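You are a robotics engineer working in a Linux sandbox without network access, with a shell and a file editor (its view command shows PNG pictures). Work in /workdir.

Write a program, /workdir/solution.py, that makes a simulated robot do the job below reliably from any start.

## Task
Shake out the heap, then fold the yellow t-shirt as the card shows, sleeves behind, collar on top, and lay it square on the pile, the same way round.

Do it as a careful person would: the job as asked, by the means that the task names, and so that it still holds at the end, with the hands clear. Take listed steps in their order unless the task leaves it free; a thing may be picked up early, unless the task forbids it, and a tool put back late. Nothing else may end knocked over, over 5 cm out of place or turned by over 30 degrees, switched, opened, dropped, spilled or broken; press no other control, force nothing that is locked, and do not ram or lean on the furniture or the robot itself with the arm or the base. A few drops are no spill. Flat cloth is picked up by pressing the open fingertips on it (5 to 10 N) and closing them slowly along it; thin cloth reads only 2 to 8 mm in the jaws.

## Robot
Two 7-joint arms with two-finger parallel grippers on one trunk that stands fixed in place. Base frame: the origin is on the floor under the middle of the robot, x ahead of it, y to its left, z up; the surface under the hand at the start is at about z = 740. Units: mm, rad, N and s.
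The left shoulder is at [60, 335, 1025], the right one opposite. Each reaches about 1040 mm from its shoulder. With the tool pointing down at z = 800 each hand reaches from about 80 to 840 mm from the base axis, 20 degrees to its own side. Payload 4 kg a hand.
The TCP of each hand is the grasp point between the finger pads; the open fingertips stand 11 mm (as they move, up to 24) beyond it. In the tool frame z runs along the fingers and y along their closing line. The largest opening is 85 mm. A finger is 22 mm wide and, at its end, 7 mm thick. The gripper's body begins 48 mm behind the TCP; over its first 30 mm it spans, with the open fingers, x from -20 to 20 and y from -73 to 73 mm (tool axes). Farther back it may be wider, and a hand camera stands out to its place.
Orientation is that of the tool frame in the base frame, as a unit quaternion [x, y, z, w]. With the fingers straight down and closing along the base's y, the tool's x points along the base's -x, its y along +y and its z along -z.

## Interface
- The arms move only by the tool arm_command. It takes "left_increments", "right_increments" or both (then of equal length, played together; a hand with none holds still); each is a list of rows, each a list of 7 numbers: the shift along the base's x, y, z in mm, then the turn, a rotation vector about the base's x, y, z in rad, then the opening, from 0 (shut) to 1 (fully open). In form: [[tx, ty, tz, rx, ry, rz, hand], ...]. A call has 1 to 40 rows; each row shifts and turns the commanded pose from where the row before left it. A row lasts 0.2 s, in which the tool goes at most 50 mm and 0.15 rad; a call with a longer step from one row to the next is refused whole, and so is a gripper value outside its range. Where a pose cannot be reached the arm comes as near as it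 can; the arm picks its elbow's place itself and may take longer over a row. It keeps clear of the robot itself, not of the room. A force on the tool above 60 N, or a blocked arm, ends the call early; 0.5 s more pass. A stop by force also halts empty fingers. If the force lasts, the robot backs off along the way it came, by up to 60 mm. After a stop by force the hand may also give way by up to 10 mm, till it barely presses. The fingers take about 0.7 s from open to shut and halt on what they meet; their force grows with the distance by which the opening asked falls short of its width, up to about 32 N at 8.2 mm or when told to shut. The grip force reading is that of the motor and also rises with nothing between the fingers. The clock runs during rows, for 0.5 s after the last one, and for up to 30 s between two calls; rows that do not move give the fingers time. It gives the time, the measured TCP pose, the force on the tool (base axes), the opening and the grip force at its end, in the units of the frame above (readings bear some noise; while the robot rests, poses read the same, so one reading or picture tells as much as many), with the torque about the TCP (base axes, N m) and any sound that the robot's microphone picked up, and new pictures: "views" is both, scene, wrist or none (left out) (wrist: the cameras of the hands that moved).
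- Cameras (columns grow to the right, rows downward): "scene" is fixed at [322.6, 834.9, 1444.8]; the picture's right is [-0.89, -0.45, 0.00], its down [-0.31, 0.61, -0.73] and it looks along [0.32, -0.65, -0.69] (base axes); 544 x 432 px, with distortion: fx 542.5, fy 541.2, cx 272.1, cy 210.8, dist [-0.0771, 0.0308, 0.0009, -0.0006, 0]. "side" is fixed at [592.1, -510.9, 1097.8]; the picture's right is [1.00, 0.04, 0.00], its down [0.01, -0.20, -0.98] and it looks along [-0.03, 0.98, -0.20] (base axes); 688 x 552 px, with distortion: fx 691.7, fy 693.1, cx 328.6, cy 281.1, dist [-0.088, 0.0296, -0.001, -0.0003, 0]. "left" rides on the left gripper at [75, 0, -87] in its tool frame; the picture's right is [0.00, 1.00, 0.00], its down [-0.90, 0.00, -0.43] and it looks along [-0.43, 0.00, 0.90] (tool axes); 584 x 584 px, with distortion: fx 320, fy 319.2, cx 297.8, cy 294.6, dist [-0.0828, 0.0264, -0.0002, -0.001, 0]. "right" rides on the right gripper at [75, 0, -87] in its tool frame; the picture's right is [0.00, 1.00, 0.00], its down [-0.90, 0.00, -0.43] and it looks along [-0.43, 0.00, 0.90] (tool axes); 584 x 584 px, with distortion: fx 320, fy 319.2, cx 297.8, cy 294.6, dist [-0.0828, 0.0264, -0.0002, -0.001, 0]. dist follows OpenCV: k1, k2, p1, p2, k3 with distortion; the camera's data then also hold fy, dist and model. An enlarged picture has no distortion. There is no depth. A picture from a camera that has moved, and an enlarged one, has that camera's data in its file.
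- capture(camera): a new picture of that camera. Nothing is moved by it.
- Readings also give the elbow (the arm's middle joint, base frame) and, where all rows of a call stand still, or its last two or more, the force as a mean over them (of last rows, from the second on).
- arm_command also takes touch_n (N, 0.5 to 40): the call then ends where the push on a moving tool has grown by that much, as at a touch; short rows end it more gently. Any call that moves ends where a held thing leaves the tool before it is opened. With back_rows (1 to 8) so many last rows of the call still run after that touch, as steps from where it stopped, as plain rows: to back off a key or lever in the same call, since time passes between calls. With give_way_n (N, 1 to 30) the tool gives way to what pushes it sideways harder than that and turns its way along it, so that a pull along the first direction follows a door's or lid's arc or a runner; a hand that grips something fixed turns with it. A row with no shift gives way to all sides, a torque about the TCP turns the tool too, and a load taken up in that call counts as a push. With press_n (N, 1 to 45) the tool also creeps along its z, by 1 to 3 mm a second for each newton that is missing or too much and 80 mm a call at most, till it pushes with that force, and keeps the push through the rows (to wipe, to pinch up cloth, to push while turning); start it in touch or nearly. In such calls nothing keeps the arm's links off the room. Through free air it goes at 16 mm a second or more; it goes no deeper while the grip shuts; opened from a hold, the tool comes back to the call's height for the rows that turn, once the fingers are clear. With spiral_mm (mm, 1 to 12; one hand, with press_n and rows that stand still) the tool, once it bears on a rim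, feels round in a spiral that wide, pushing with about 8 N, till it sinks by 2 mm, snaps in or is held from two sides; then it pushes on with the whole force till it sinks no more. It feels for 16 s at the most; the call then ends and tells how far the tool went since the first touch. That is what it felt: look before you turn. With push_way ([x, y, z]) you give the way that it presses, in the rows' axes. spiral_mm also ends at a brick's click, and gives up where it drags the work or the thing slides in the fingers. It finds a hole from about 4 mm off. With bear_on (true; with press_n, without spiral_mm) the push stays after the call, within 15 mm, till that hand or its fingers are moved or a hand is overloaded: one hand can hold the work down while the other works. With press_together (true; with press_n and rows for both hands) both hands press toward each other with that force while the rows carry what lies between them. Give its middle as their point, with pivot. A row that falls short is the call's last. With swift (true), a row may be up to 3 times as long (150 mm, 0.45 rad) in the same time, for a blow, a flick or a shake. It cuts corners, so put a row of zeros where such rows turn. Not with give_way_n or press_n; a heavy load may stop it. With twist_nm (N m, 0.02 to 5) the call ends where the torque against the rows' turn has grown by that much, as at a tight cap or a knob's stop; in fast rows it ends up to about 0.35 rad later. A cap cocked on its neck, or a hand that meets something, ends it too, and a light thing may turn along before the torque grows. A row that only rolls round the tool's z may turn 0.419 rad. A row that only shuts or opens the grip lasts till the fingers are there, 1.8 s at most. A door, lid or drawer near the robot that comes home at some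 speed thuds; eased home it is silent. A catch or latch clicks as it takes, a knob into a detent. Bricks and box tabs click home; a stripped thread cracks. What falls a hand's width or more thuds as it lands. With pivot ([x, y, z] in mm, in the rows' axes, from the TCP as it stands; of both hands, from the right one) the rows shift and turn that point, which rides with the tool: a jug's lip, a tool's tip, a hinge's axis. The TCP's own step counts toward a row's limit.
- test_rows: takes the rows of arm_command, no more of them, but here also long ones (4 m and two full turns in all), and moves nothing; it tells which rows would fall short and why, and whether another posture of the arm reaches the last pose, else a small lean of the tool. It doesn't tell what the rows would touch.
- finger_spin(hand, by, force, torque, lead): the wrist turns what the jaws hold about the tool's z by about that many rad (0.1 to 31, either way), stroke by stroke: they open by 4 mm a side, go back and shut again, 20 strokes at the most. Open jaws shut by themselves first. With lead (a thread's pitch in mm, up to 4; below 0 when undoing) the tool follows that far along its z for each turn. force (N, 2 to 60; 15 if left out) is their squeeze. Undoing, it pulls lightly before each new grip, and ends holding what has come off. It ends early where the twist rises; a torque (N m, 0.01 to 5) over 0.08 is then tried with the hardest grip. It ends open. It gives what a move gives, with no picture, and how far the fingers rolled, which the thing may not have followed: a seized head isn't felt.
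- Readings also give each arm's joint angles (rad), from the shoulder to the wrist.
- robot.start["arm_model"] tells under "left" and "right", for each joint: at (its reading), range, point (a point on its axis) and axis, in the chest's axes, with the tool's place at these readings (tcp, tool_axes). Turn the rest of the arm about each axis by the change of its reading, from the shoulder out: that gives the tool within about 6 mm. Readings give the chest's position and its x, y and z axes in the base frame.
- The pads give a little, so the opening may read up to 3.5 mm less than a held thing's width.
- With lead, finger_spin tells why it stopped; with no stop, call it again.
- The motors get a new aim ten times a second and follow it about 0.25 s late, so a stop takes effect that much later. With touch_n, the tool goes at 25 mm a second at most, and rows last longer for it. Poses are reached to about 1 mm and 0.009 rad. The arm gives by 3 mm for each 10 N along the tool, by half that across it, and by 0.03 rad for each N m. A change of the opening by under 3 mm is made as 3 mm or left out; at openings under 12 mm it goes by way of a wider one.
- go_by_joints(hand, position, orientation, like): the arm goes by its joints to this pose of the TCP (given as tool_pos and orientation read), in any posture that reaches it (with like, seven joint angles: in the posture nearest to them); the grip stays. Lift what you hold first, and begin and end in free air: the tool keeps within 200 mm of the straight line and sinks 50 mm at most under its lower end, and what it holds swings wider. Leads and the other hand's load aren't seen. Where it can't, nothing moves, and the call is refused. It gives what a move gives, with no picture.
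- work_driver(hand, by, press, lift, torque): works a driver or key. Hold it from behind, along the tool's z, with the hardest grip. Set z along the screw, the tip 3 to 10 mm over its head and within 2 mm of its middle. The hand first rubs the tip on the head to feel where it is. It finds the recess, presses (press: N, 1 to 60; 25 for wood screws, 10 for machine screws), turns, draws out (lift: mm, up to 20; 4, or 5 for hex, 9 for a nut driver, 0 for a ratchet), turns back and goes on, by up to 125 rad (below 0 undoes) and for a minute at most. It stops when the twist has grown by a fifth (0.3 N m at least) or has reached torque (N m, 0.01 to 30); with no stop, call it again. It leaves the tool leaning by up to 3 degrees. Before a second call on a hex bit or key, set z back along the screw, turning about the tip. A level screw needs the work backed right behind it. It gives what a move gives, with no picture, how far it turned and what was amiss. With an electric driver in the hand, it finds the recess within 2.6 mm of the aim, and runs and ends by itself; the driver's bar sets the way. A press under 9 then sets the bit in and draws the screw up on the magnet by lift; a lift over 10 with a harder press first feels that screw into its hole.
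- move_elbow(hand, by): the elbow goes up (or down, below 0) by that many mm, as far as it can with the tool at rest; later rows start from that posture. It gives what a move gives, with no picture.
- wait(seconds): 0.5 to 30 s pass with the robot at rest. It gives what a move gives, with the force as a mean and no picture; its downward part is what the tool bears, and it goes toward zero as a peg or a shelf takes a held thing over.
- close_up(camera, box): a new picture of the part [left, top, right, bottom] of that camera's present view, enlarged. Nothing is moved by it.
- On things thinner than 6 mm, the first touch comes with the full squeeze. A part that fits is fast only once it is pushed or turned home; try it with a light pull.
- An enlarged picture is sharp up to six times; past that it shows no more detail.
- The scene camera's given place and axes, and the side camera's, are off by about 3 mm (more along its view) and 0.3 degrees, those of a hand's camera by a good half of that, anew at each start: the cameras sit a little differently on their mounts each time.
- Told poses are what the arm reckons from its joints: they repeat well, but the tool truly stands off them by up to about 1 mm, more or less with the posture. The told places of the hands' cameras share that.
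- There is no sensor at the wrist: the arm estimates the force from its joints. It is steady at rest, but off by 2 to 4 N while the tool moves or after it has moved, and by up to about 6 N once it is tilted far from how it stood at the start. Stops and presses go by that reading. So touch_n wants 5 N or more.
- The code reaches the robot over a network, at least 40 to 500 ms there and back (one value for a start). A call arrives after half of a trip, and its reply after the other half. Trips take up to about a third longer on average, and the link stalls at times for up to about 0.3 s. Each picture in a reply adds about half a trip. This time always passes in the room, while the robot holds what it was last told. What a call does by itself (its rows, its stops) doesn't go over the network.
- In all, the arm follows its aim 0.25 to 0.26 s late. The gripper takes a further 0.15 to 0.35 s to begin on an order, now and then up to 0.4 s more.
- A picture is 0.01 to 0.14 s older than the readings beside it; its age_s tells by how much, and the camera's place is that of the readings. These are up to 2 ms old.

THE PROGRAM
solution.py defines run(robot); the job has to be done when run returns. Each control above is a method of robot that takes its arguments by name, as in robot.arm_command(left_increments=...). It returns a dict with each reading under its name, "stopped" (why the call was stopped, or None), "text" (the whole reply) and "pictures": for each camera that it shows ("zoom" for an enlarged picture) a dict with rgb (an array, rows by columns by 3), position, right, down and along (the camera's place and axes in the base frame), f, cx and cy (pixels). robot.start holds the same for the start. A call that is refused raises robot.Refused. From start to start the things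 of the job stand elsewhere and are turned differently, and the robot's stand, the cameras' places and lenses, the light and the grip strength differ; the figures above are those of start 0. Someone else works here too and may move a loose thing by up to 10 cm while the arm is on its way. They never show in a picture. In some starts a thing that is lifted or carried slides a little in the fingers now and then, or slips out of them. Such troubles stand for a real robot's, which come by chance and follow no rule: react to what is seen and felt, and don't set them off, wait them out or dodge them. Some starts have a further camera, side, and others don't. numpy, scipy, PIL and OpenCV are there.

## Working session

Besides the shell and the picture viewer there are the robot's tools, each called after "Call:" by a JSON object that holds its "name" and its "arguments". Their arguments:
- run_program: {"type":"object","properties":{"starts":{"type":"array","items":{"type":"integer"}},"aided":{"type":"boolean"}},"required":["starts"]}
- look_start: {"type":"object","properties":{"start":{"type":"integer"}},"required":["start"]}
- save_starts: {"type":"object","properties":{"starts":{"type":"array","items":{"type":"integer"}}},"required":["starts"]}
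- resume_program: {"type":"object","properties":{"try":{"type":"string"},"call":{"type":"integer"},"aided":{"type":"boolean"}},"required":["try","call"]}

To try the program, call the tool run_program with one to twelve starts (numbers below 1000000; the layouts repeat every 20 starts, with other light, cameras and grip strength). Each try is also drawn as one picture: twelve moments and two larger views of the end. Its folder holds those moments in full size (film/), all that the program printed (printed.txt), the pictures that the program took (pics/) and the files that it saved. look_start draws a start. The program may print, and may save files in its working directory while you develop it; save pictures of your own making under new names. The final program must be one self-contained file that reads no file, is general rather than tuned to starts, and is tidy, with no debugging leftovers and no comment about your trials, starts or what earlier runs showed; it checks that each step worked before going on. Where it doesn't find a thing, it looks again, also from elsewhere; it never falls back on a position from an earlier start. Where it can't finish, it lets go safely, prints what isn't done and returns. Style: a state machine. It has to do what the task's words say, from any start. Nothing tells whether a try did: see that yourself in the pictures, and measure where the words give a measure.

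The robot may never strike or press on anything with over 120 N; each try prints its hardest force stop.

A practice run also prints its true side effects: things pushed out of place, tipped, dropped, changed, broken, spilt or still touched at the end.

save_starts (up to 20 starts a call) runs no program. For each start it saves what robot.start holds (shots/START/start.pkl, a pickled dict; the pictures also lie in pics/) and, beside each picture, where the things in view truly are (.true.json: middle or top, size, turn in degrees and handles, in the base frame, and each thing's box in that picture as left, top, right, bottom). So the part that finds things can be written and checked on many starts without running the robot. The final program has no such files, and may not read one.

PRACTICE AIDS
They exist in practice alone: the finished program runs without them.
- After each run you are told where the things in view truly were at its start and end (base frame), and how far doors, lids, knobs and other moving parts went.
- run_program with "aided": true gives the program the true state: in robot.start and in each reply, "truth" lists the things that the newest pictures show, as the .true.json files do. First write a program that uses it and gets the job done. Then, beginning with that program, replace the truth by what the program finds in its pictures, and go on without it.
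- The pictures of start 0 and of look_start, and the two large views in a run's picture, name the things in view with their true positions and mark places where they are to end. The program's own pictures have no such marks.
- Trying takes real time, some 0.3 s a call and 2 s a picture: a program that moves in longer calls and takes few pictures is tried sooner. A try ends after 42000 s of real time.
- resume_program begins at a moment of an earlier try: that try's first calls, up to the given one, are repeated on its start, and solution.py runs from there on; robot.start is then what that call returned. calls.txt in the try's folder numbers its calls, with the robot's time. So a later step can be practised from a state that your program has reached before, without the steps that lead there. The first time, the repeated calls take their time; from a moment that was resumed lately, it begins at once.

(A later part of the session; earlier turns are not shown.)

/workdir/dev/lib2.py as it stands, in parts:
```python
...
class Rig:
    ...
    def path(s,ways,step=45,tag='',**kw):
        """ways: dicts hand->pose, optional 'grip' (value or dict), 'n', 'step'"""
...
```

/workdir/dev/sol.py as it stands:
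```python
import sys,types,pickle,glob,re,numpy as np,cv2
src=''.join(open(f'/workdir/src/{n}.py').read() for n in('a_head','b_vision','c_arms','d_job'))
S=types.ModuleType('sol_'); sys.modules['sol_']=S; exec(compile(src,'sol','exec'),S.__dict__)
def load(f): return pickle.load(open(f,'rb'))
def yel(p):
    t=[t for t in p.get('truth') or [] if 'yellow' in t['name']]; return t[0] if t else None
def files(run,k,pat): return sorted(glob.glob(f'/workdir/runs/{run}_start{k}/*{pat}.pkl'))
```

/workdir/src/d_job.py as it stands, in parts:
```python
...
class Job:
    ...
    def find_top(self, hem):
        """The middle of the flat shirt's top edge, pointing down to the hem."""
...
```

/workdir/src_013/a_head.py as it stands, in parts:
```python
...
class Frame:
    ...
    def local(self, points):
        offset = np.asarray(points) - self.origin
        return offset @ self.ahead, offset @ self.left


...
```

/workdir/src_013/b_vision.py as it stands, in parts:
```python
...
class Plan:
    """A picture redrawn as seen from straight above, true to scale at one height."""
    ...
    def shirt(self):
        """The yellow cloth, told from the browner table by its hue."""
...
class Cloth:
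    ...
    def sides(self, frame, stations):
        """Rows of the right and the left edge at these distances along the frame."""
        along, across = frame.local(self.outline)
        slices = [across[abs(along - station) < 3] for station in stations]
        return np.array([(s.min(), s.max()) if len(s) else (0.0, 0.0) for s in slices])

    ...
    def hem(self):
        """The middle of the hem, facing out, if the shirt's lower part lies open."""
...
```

View /workdir/out/a.png

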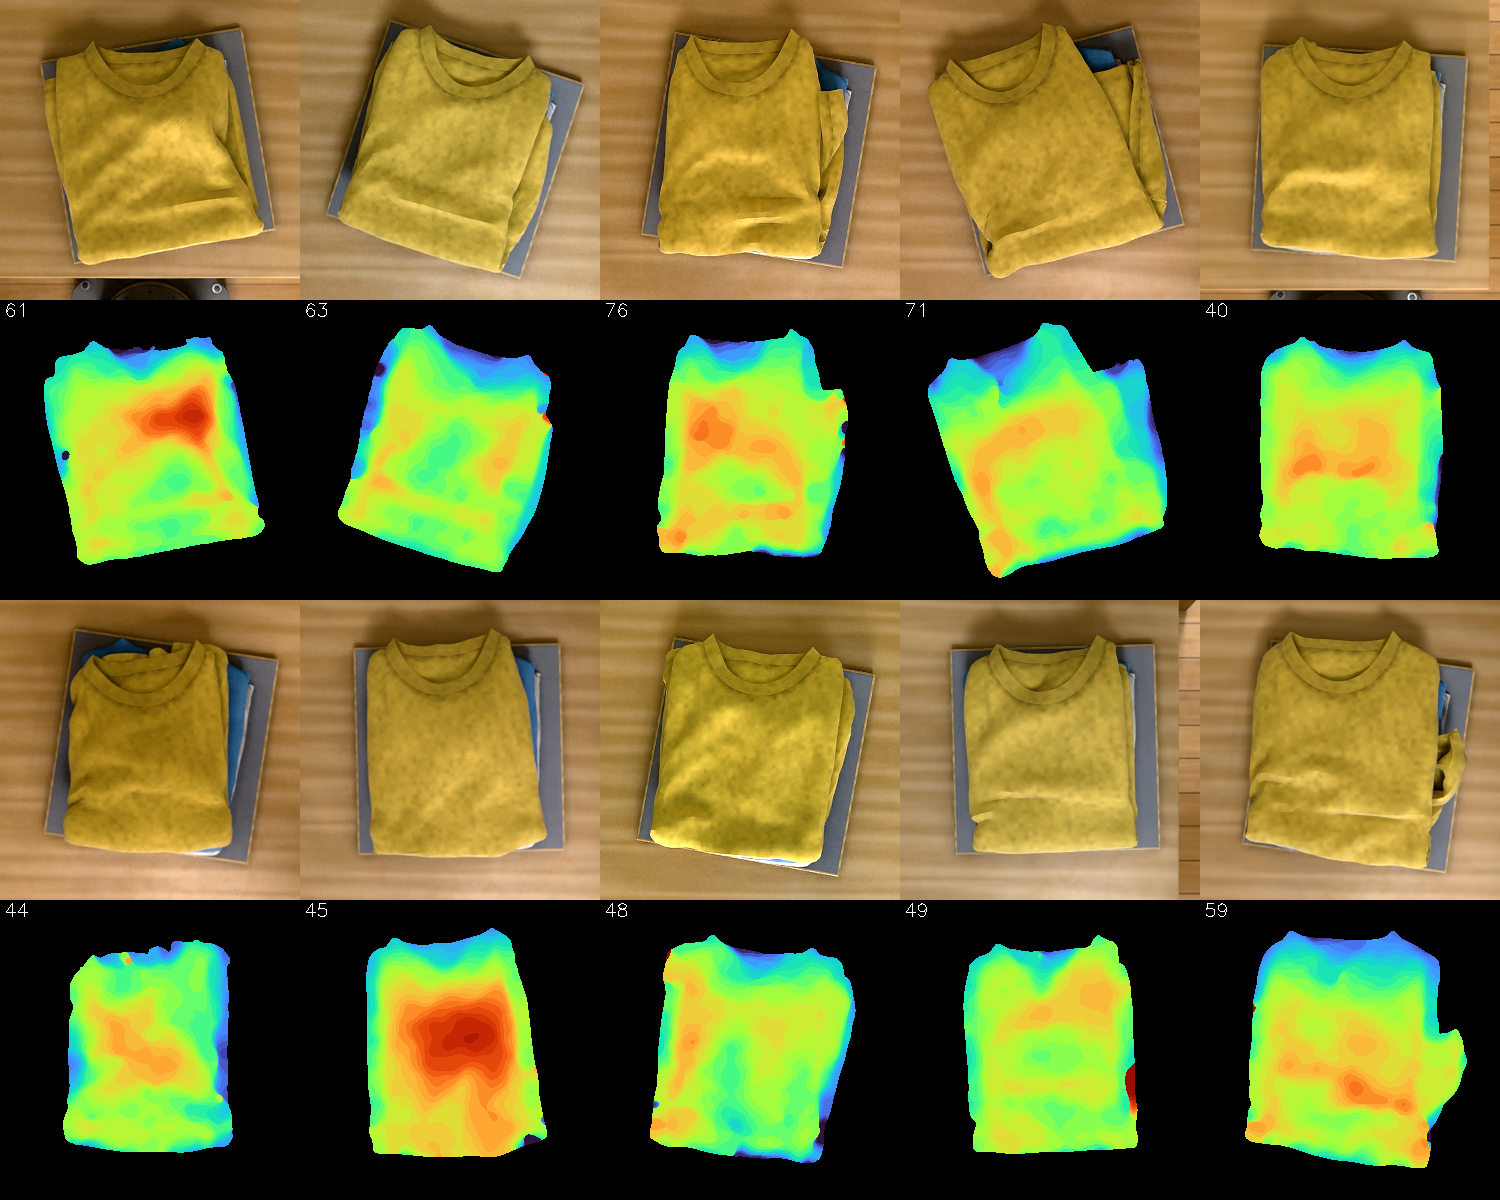

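```bash
cd /workdir && sed -n '/strip top/,$p' runs/013_start75/log.txt | grep -v truth | cut -c1-230 | head -14; grep -h "fold_hem.pinch\]" runs/01[23]_start*/log.txt | grep -v "w36\|w35\|w28\|w27" | sed -E 's/.*l:(\[[^]]*\]).* (w[0-9.]+) .*r:(\[[^]]*\]).* (w[0-9.]+) .*/\1 \2 \3 \4/'; grep -h "left the tool\|slid" runs/01[123]_start*/log.txt | cut -c1-200
```

```text
     strip top ([325, 333], -4.6) [[-79, -84, -84, -84, -88, -92, -102, -106, -104, -101], [81, 83, 84, 85, 87, 92, 94, 94, 95, 91]]
     targets {'left': [754, 348, 743, 85, -1, -16], 'right': [734, 240, 743, 82, 7, 52]}
[fold_hem.pinch] #77 t=151 real=4289 l:[754, 348, 756] F[-2, 0, 4] w35.6 g0 r:[735, 235, 753] F[3, 0, 1] w36.0 g0
[fold_hem.pinch] #78 t=154 real=4411 l:[755, 348, 748] F[-1, 0, 7] w2.8 g24 r:[735, 238, 753] F[-1, 1, 7] w2.5 g24
[fold_hem] #79 t=157 real=4534 l:[377, 383, 766] F[0, 0, 1] w2.8 g24 r:[368, 272, 758] F[2, 0, -1] w0.0 g22
     ! off right 13 0.01 [370, 275, 770, 88, 1, 20] [1.094, 0.937, 0.152, 1.34, -0.503, 0.63, 0.887]
[put_down] #80 t=160 real=4645 r:[369, 273, 887] F[-1, 0, -1] w40.0 g0
     ! off right 13 0.01 [370, 275, 900, 88, 1, 20] [1.134, 0.771, 0.237, 1.227, -0.438, 0.908, 0.777]
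[put_down.lay_loose.let_go] #82 t=162 real=4754 l:[377, 383, 865] F[0, -1, 1] w50.5 g0
[assess.look] #83 t=165 real=4775 l:[491, 390, 1195] F[0, -1, -1] w85.2 g0 r:[409, -123, 1047] F[0, 1, -2] w85.2 g0
     ! off right 13 0.01 [410, -120, 1060, 30, 9, 5] [1.121, 0.11, 0.672, 1.702, -0.091, 1.192, 0.086]
     go_by_joints left [-0.888, 0.517, -1.506, 1.056, 0.623, 1.855, -0.339]
       -> [-0.887, 0.494, -1.459, 1.056, 0.59, 1.84, -0.314] [487.5, 389.8, 1216.7] None
[put_down] #88 t=169 real=4801 l:[491, 390, 1195] F[0, -2, 0] w40.3 g0 r:[409, -123, 1047] F[0, 0, -1] w40.0 g0
[754, 431, 748] w3.6 [756, 328, 754] w2.8
[764, 506, 748] w2.4 [724, 401, 752] w2.4
[823, 358, 750] w3.3 [791, 258, 752] w3.3
[719, 435, 749] w4.1 [713, 332, 755] w4.9
[805, 368, 750] w2.9 [789, 266, 754] w4.0
[757, 471, 747] w3.5 [733, 371, 753] w1.6
[801, 380, 749] w3.2 [785, 278, 753] w2.8
[790, 350, 749] w1.9 [776, 248, 755] w0.9
[785, 350, 749] w42.5 [773, 249, 754] w42.5
[787, 350, 748] w4.7 [772, 251, 755] w3.1
[758, 410, 749] w3.1 [770, 321, 754] w3.9
[778, 390, 748] w2.8 [758, 288, 752] w2.8
[768, 438, 749] w2.4 [775, 336, 755] w3.6
[728, 483, 748] w2.4 [755, 382, 755] w5.6
[750, 484, 747] w2.9 [712, 376, 754] w3.2
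[737, 449, 747] w4.1 [712, 341, 754] w2.7
[707, 412, 748] w2.4 [700, 299, 752] w2.7
[755, 371, 748] w3.2 [731, 263, 754] w2.0
[741, 401, 748] w3.1 [722, 293, 753] w2.9
[732, 364, 749] w2.0 [723, 253, 753] w2.0
[729, 398, 748] w4.5 [711, 290, 755] w2.5
[751, 364, 747] w3.1 [733, 253, 753] w3.1
[755, 348, 748] w2.8 [735, 238, 753] w2.5
[770, 369, 745] w2.7 [731, 266, 751] w2.7
[738, 379, 748] w1.9 [734, 268, 752] w2.9
[686, 412, 749] w2.8 [678, 303, 753] w3.2
```

```bash
cd /workdir && cat > dev/t_edges.py <<'E'
# edges of the silhouette in the flat shirt's frame after each fold step
import sys; sys.path.insert(0,'/workdir/dev')
from sol import *
run,ks=sys.argv[1:3]
st=np.arange(20.,421,40)
for k in ks.split(','):
    fs=sorted(glob.glob(f'/workdir/runs/{run}_start{k}/*leftzoom.pkl'))
    i=max(j for j,f in enumerate(fs) if 'assess' in f and j+1<len(fs) and ('fold_' in fs[j+1]))
    J=S.Job.__new__(S.Job); J.edge=347.; p=load(fs[i]); J.cloth=S.Plan(p,742).shirt(); hem=J.cloth.hem(); top=J.find_top(hem); t=yel(p)
    loc=lambda t:np.round(np.array(top.local(np.array(t['own_corners']+[t['neck']])[:,:2])).T).astype(int).tolist() if t else None
    print('==',k,'top',top.origin.round(),round(top.angle,1))
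    for f in fs[i:]:
        if 'fold_hem' in f: break
        p=load(f); c=S.Plan(p,742 if 'assess' in f else 746).shirt(); e=c.sides(top,st).round().astype(int)
        print(f.split('/')[-1][3:14].ljust(11),'R',' '.join(f'{-v:3d}' for v in e[:,0]),' L',' '.join(f'{v:3d}' for v in e[:,1]),loc(yel(p)))
E
python3 dev/t_edges.py 012 40,41,42,44,45,47,48,49,51,52,58,59 | sed 's/, /,/g'
```

```text
== 40 top [317. 370.] 0.4
assess_left R 102 185 245 232 207 162 163 162 161 161 157  L  77 169 221 225 208 163 162 161 161 161 162 [[424,161],[425,-157],[91,-234],[114,212],[14,-4]]
fold_sleeve R  82  85  87  90  89  91  95 107 130 146 114  L  73 167 218 223 206 161 161 160 160 159 161 [[424,161],[391,-153],[110,63],[114,212],[14,-6]]
fold_sleeve R  80  83  86  89  90  92  95 107 130 146 114  L  75  87  87  86  88  89  92  93 118 150 114 [[387,154],[391,-153],[112,34],[120,-46],[15,-4]]
fold_corner R  84  87  87  88  85  82  80  77  73  67  61  L  69  83  86  88  91  96 101 106 139 171 129 [[379,174],[409,-13],[114,34],[127,-46],[17,-11]]
fold_corner R  75  84  85  87  85  84  84  83  81  78  75  L  59  85  88  88  90  93  95  95  96  93  86 [[427,28],[413,-28],[122,37],[135,-43],[22,-6]]
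== 41 top [340. 561.] -17.6
assess_left R 101 199 245 225 201 162 160 157 154 152 151  L 104 189 189 184 172 163 160 156 154 153 152 [[429,150],[420,-131],[96,-231],[92,143],[-1,6]]
fold_sleeve R  88  90  92  92  88  89 103 116 132 150  62  L  94 182 183 179 166 158 155 152 149 147 146 [[426,145],[390,-132],[106,61],[90,139],[-1,-1]]
fold_sleeve R  76  81  85  88  87  90 103 116 132 149  52  L  85  86  86  88  90  93  95  96  98  99 100 [[423,59],[391,-131],[111,65],[97,-18],[-5,12]]
fold_corner R  78  82  85  87  87  86  83  78  73  66  58  L  83  85  85  88  90  93  95  96  98 100  99 [[423,59],[403,9],[111,65],[99,-18],[-4,10]]
== 42 top [378. 398.] -12.2
assess_left R  97 187 244 211 162 161 162 162 162 162 164  L  77 169 221 230 212 166 165 164 163 161 158 [[433,143],[425,-155],[93,-236],[117,223],[16,-1]]
fold_sleeve R  74  81  84  85  85  86  89  98 125 157 103  L  74 165 218 228 209 162 161 160 159 159 154 [[431,143],[384,-158],[113,69],[116,223],[15,-6]]
fold_sleeve R  69  76  80  82  84  85  89  97 125 157 100  L  76  81  81  82  85  86  86  88  92 116 112 [[400,122],[384,-158],[112,50],[125,-58],[15,1]]
fold_corner R  72  80  81  81  80  79  75  72  67  61  53  L  70  77  80  83  87  90  92  96 102 121 125 [[405,128],[412,3],[115,50],[135,-57],[20,-5]]
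fold_corner R  63  74  78  80  80  81  81  82  81  79  76  L  63  81  83  84  85  85  86  86  87  84  79 [[431,39],[417,-20],[125,54],[141,-54],[26,1]]
== 44 top [277. 373.] 1.4
assess_left R   0 176 230 210 196 161 161 161 160 160 157  L   0 160 220 223 207 162 161 160 160 159 164 [[432,157],[436,-156],[112,-225],[120,218],[51,-12]]
fold_sleeve R   0  75  78  79  81  83  86  89  97 135 114  L   0 155 217 222 205 159 158 158 158 157 163 [[432,157],[389,-142],[118,60],[120,219],[56,-11]]
fold_sleeve R   0  73  77  79  81  84  87  89  97 135 114  L   0  83  87  89  91  93  95  96 116 145 121 [[398,150],[389,-142],[119,31],[120,-52],[54,-7]]
fold_corner R   0  78  79  78  77  75  73  70  66  61  50  L   0  80  86  90  94 100 105 110 139 171 138 [[386,172],[414,3],[119,31],[126,-51],[52,-12]]
fold_corner R   0  73  76  77  79  81  83  85  87  87  82  L   0  85  88  90  91  93  94  94  95  92  85 [[436,26],[421,-31],[129,35],[130,-48],[52,-7]]
== 45 top [370. 384.] -11.6
assess_left R  89 178 236 233 205 160 160 160 159 160 161  L  90 174 202 194 174 164 162 161 161 160 160 [[429,144],[435,-153],[108,-237],[86,162],[12,-6]]
fold_sleeve R  72  78  82  85  84  83  88 101 113 122 127  L  80 170 197 190 170 161 159 158 157 156 155 [[427,141],[415,-104],[116,22],[85,157],[13,-10]]
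fold_sleeve R  69  76  80  84  84  84  89 101 113 121 124  L  83  88  92  95  97 100 102 103 103 102 101 [[424,82],[415,-101],[113,12],[84,-12],[8,-6]]
fold_corner R  74  78  80  82  80  79  76  71  64  53  40  L  81  87  92  96 100 105 109 113 116 119 121 [[423,102],[428,15],[115,12],[88,-14],[12,-11]]
fold_corner R  71  76  80  81  80  80  79  74  67  58  45  L  81  88  94  96  99 101 103 103 102  97  89 [[420,66],[427,10],[118,14],[90,-11],[13,-8]]
== 47 top [339. 542.] -14.8
assess_left R 108 183 207 184 159 158 157 156 156 148 143  L  86 177 216 209 204 159 158 157 155 153 150 [[437,141],[408,-114],[69,-197],[116,196],[10,4]]
fold_sleeve R  73  77  81  84  86  88  95 106 141 164  91  L  85 173 213 206 201 155 155 153 151 150 148 [[437,141],[380,-160],[68,11],[116,196],[11,-2]]
fold_sleeve R  62  69  74  80  84  87  94 106 140 163  85  L  80  81  82  83  83  85  87  91  93  94  95 [[439,65],[379,-158],[70,7],[130,-51],[10,9]]
fold_corner R  64  70  74  79  80  82  82  79  75  70  64  L  78  80  82  84  85  87  90  95  98 101 104 [[440,76],[413,8],[72,5],[133,-51],[11,6]]
fold_corner R  64  70  74  79  81  84  85  85  83  79  75  L  77  79  81  83  84  86  87  82  71  63  49 [[435,14],[410,-10],[73,6],[134,-50],[11,6]]
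== 48 top [356. 402.] -10.9
assess_left R  95 182 249 234 207 163 163 162 162 163 160  L  81 170 226 231 213 166 165 163 162 164 163 [[425,163],[411,-154],[93,-238],[112,224],[14,1]]
fold_sleeve R  82  89  89  91  91  93  94  99 126 145 112  L  76 167 221 228 209 164 163 161 160 162 163 [[426,163],[386,-149],[104,68],[111,223],[14,-4]]
fold_sleeve R  79  85  87  88  90  92  94  99 127 145 112  L  77  91  92  92  95  96  99 104 107 110 115 [[438,84],[386,-149],[107,58],[119,-47],[13,-1]]
fold_corner R  73  89  88  87  86  84  82  78  74  69  61  L  71  88  92  92  96  99 104 110 114 119 125 [[440,93],[409,-9],[110,57],[126,-48],[17,-6]]
fold_corner R  68  86  86  86  85  84  83  80  77  73  66  L  66  90  93  94  96  99  99 100  99  98  88 [[443,50],[412,-14],[114,60],[129,-45],[21,-3]]
== 49 top [360. 315.] -0.8
assess_left R  93 179 237 237 209 162 160 160 159 159 160  L  89 177 226 236 209 164 164 162 160 160 160 [[428,150],[434,-148],[113,-235],[119,216],[13,-4]]
fold_sleeve R  78  80  82  83  82  84  83  94 103 113 121  L  80 169 220 225 200 159 158 157 156 157 158 [[425,148],[424,-98],[126,75],[115,209],[13,-14]]
fold_sleeve R  70  73  78  79  80  82  84  95 103 113 120  L  79  84  85  84  85  86  89  91  93 131 115 [[392,129],[424,-97],[131,69],[110,-60],[14,-5]]
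fold_corner R  71  73  78  79  81  83  84  80  66  56  45  L  79  84  85  84  86  88  91  91  93 132 116 [[392,132],[404,0],[132,69],[110,-60],[14,-5]]
fold_corner R  69  72  78  79  81  85  90  89  85  83  81  L  79  85  86  85  87  88  88  82  76  69  59 [[414,-8],[408,-33],[131,70],[110,-60],[14,-5]]
look_leftzo R  63  68  75  79  82  87  91  93  88  85  82  L  67  89  89  86  86  85  85  82  77  72  64 [[428,-10],[416,-31],[142,71],[114,-58],[20,2]]
== 51 top [345. 312.] 3.0
assess_left R 108 191 212 199 177 162 161 160 159 159 160  L 112 195 226 223 200 161 160 159 160 159 157 [[419,145],[426,-147],[119,-188],[112,204],[5,-9]]
fold_sleeve R  91  91  91  91  92  91 101 122 143 152  65  L 102 189 220 218 195 157 156 156 156 156 154 [[417,143],[389,-141],[116,44],[110,199],[7,-16]]
fold_sleeve R  84  85  86  86  89  88 101 122 142 147  46  L  84  87  88  88  91  93  95  98  98  98 101 [[414,83],[385,-140],[122,38],[115,-39],[5,-8]]
fold_corner R  88  88  88  86  84  82  78  74  66  57  46  L  80  84  87  88  93  98 101 105 108 110 113 [[415,95],[418,6],[124,38],[122,-40],[9,-12]]
== 52 top [345. 408.] -10.0
assess_left R  91 175 201 184 162 162 161 161 159 159 156  L  89 184 232 219 201 161 161 161 162 158 139 [[408,104],[437,-148],[84,-165],[112,217],[15,-16]]
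fold_sleeve R  74  77  79  80  82  86 104 119 139 153  81  L  89 180 228 214 195 157 157 157 158 155 138 [[409,104],[406,-154],[88,-21],[112,215],[14,-21]]
fold_sleeve R  69  73  77  79  80  86 104 120 139 154  81  L  75  80  82  83  85  88  90  93  95  96  97 [[407,83],[406,-154],[89,-18],[117,-43],[14,-14]]
fold_corner R  72  74  77  77  77  78  76  70  62  54  43  L  73  80  82  85  88  94  97 104 110 115 119 [[404,101],[412,14],[91,-19],[121,-43],[16,-16]]
fold_corner R  73  74  77  78  78  83  83  79  74  69  60  L  72  79  82  84  86  89  91  90  88  83  74 [[417,49],[411,-3],[93,-19],[123,-42],[18,-16]]
== 58 top [357. 317.] 6.9
assess_left R 114 194 198 188 162 161 160 159 159 160 160  L 119 195 238 224 200 161 160 160 160 160 158 [[415,149],[427,-148],[99,-153],[101,222],[1,-4]]
fold_sleeve R  90  90  92  92  92  94 100 106 113 119 125  L 111 191 233 222 197 158 157 157 156 156 153 [[414,145],[415,-102],[104,22],[101,221],[2,-7]]
fold_sleeve R  85  86  88  90  91  95 102 107 113 119 124  L  82  87  88  88  90  94  97  99  99 100 100 [[417,79],[414,-102],[101,7],[100,-57],[2,0]]
fold_corner R  84  86  88  89  91  88  85  79  71  59  51  L  82  87  89  89  91  94  97  98  98  97  97 [[420,76],[406,-7],[101,7],[101,-57],[2,0]]
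== 59 top [318. 345.] 8.7
assess_left R 114 188 201 196 171 161 161 160 159 159 159  L  14 194 239 222 161 161 160 160 160 160 159 [[415,148],[424,-147],[115,-166],[101,223],[10,-8]]
fold_sleeve R  98  95  98 100 101 101 101 113 131 148 108  L   1 189 235 217 157 157 156 156 156 156 154 [[411,146],[394,-141],[115,13],[100,220],[9,-14]]
fold_sleeve R 103 101 100 100 103 102 101 113 131 146 102  L  -8  80  85  84  86  88  89  98 123 145 104 [[384,139],[393,-139],[113,3],[100,-59],[12,-6]]
fold_corner R  82 116 110 105 100  95  89  83  75  67  57  L  41  71  81  85  91  98 104 120 154 177 131 [[377,170],[420,-18],[125,3],[120,-63],[15,-20]]
fold_corner R  81 115 110 104 100  97  93  88  82  75  67  L  48  71  81  85  90  97 101 105 106 106 101 [[417,60],[419,-25],[126,2],[120,-62],[15,-19]]
```

```bash
cd /workdir && for f in runs/01[123]_start*/log.txt; do awk -v f=$f '/^\[/{w=$1} /! off/{ if ($4>14) print f, w, $3,$4,$5} /out of reach|robot itself|blocked/{print f,w,"REACH"}' $f; done | grep -v "lay_again\|013.*turn_over" | sed 's/runs.//; s/.log.txt//' | head -70
```

```text
011_start37 [shake] right 16 0.02
012_start41 [straighten] left 16 0.05
012_start41 [straighten] REACH
012_start41 [straighten.let_go] left 102 0.01
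012_start41 [straighten.let_go] right 100 0.0
012_start41 [straighten.let_go] REACH
012_start42 [turn_over.pinch] left 110 0.12
012_start42 [turn_over.pinch] right 116 0.09
012_start42 [turn_over.pinch] REACH
012_start42 [put_down] right 26 0.01
012_start42 [put_down] REACH
012_start44 [turn_over.let_go] left 104 0.01
012_start44 [turn_over.let_go] right 108 0.01
012_start44 [turn_over.let_go] REACH
012_start52 [turn_over.pinch] left 113 0.12
012_start52 [turn_over.pinch] right 131 0.13
012_start52 [turn_over.pinch] REACH
012_start52 [put_down] right 20 0.0
012_start52 [put_down] REACH
```

```bash
cd /workdir && for k in 41 42 44 52; do echo == $k; grep -B5 -m1 "out of reach\|robot itself" runs/012_start$k/log.txt | grep -v truth | cut -c1-250; done
```

```text
== 41
     targets {'left': [407, 35, 806, 103, 4, -16], 'right': [429, -72, 806, 103, -4, 19]}
[straighten.pinch] #99 t=191 real=4476 l:[406, 33, 813] F[0, -1, 1] w36.0 g0 r:[428, -74, 810] F[1, 2, 3] w36.4 g1
[straighten.pinch] #100 t=195 real=4674 l:[409, 34, 810] F[2, -1, 7] w6.0 g18 r:[429, -75, 808] F[0, 1, 6] w3.6 g29
[straighten] #101 t=197 real=4800 l:[402, 27, 817] F[2, -2, 1] w4.4 g29 r:[426, -85, 814] F[0, 2, 1] w3.6 g29
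     ! off left 16 0.05 [395, 12, 820, 107, 4, -16] [3.06, -0.684, 2.251, 2.042, 0.716, 0.504, -3.061]
     > left hand out of reach, approached as far as the arm can: row 4 (row 4: joint 1, 7 at its end (1 is at the shoulder); short by 6.0 mm and 0.017 rad)
== 42
[turn_over] #89 t=163 real=4012 r:[410, -122, 1051] F[2, 0, 2] w85.2 g0
     targets {'left': [587, 396, 748, 77, -4, -18], 'right': [566, 315, 748, 77, 7, 29]}
[turn_over.pinch] #90 t=166 real=4024 l:[573, 394, 865] F[1, -1, 0] w56.4 g0 r:[550, 269, 863] F[-2, 2, 3] w56.4 g0
     ! off left 110 0.12 [587, 396, 756, 77, -4, -18] [0.084, 0.81, 0.702, 1.367, -0.719, 1.391, -0.503]
     ! off right 116 0.09 [566, 315, 758, 77, 7, 29] [0.412, 1.452, -1.766, 0.927, -1.543, -1.326, 3.065]
     > right hand out of reach, approached as far as the arm can: row 11 (row 11: joint 7 at its end (1 is at the shoulder); short by 8.0 mm and 0.017 rad)
== 44
     pile ([537, -4], -7.2, 218, 183) 798.6
[turn_over] #98 t=183 real=4906 l:[471, 58, 821] F[0, -1, -1] w8.1 g32 r:[461, -51, 818] F[0, 4, 0] w7.2 g24
[turn_over.let_go] #101 t=185 real=5034 l:[440, 63, 825] F[-1, 0, -3] w56.0 g0 r:[442, -48, 821] F[2, 1, -1] w56.0 g0
     ! off left 104 0.01 [442, 63, 929, 83, 26, -32] [-0.243, 0.757, -0.883, 2.438, -0.37, -0.534, -1.346]
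     ! off right 108 0.01 [430, -46, 929, 83, 34, 28] [1.288, 0.81, 1.03, 2.532, -2.372, 1.005, 3.061]
     > right hand out of reach, approached as far as the arm can: row 4 (row 4: joint 4, 7 at its end (1 is at the shoulder); short by 12.0 mm and 0.0 rad)
== 52
[turn_over] #125 t=244 real=5458 r:[409, -121, 1053] F[0, -1, 2] w85.3 g0
     targets {'left': [552, 432, 748, 81, -3, -16], 'right': [530, 314, 748, 81, 3, 20]}
[turn_over.pinch] #126 t=248 real=5472 l:[538, 429, 866] F[0, -1, -1] w64.4 g0 r:[513, 254, 869] F[0, 1, 0] w64.4 g0
     ! off left 113 0.12 [552, 432, 754, 81, -3, -16] [-0.017, 0.707, 0.583, 1.503, -0.604, 1.255, -0.518]
     ! off right 131 0.13 [530, 314, 754, 81, 3, 20] [0.511, 1.419, -1.798, 0.84, -1.525, -1.536, 3.063]
     > right hand out of reach, approached as far as the arm can: row 11 (row 11: joint 7 at its end (1 is at the shoulder); short by 26.0 mm and 0.052 rad)
```

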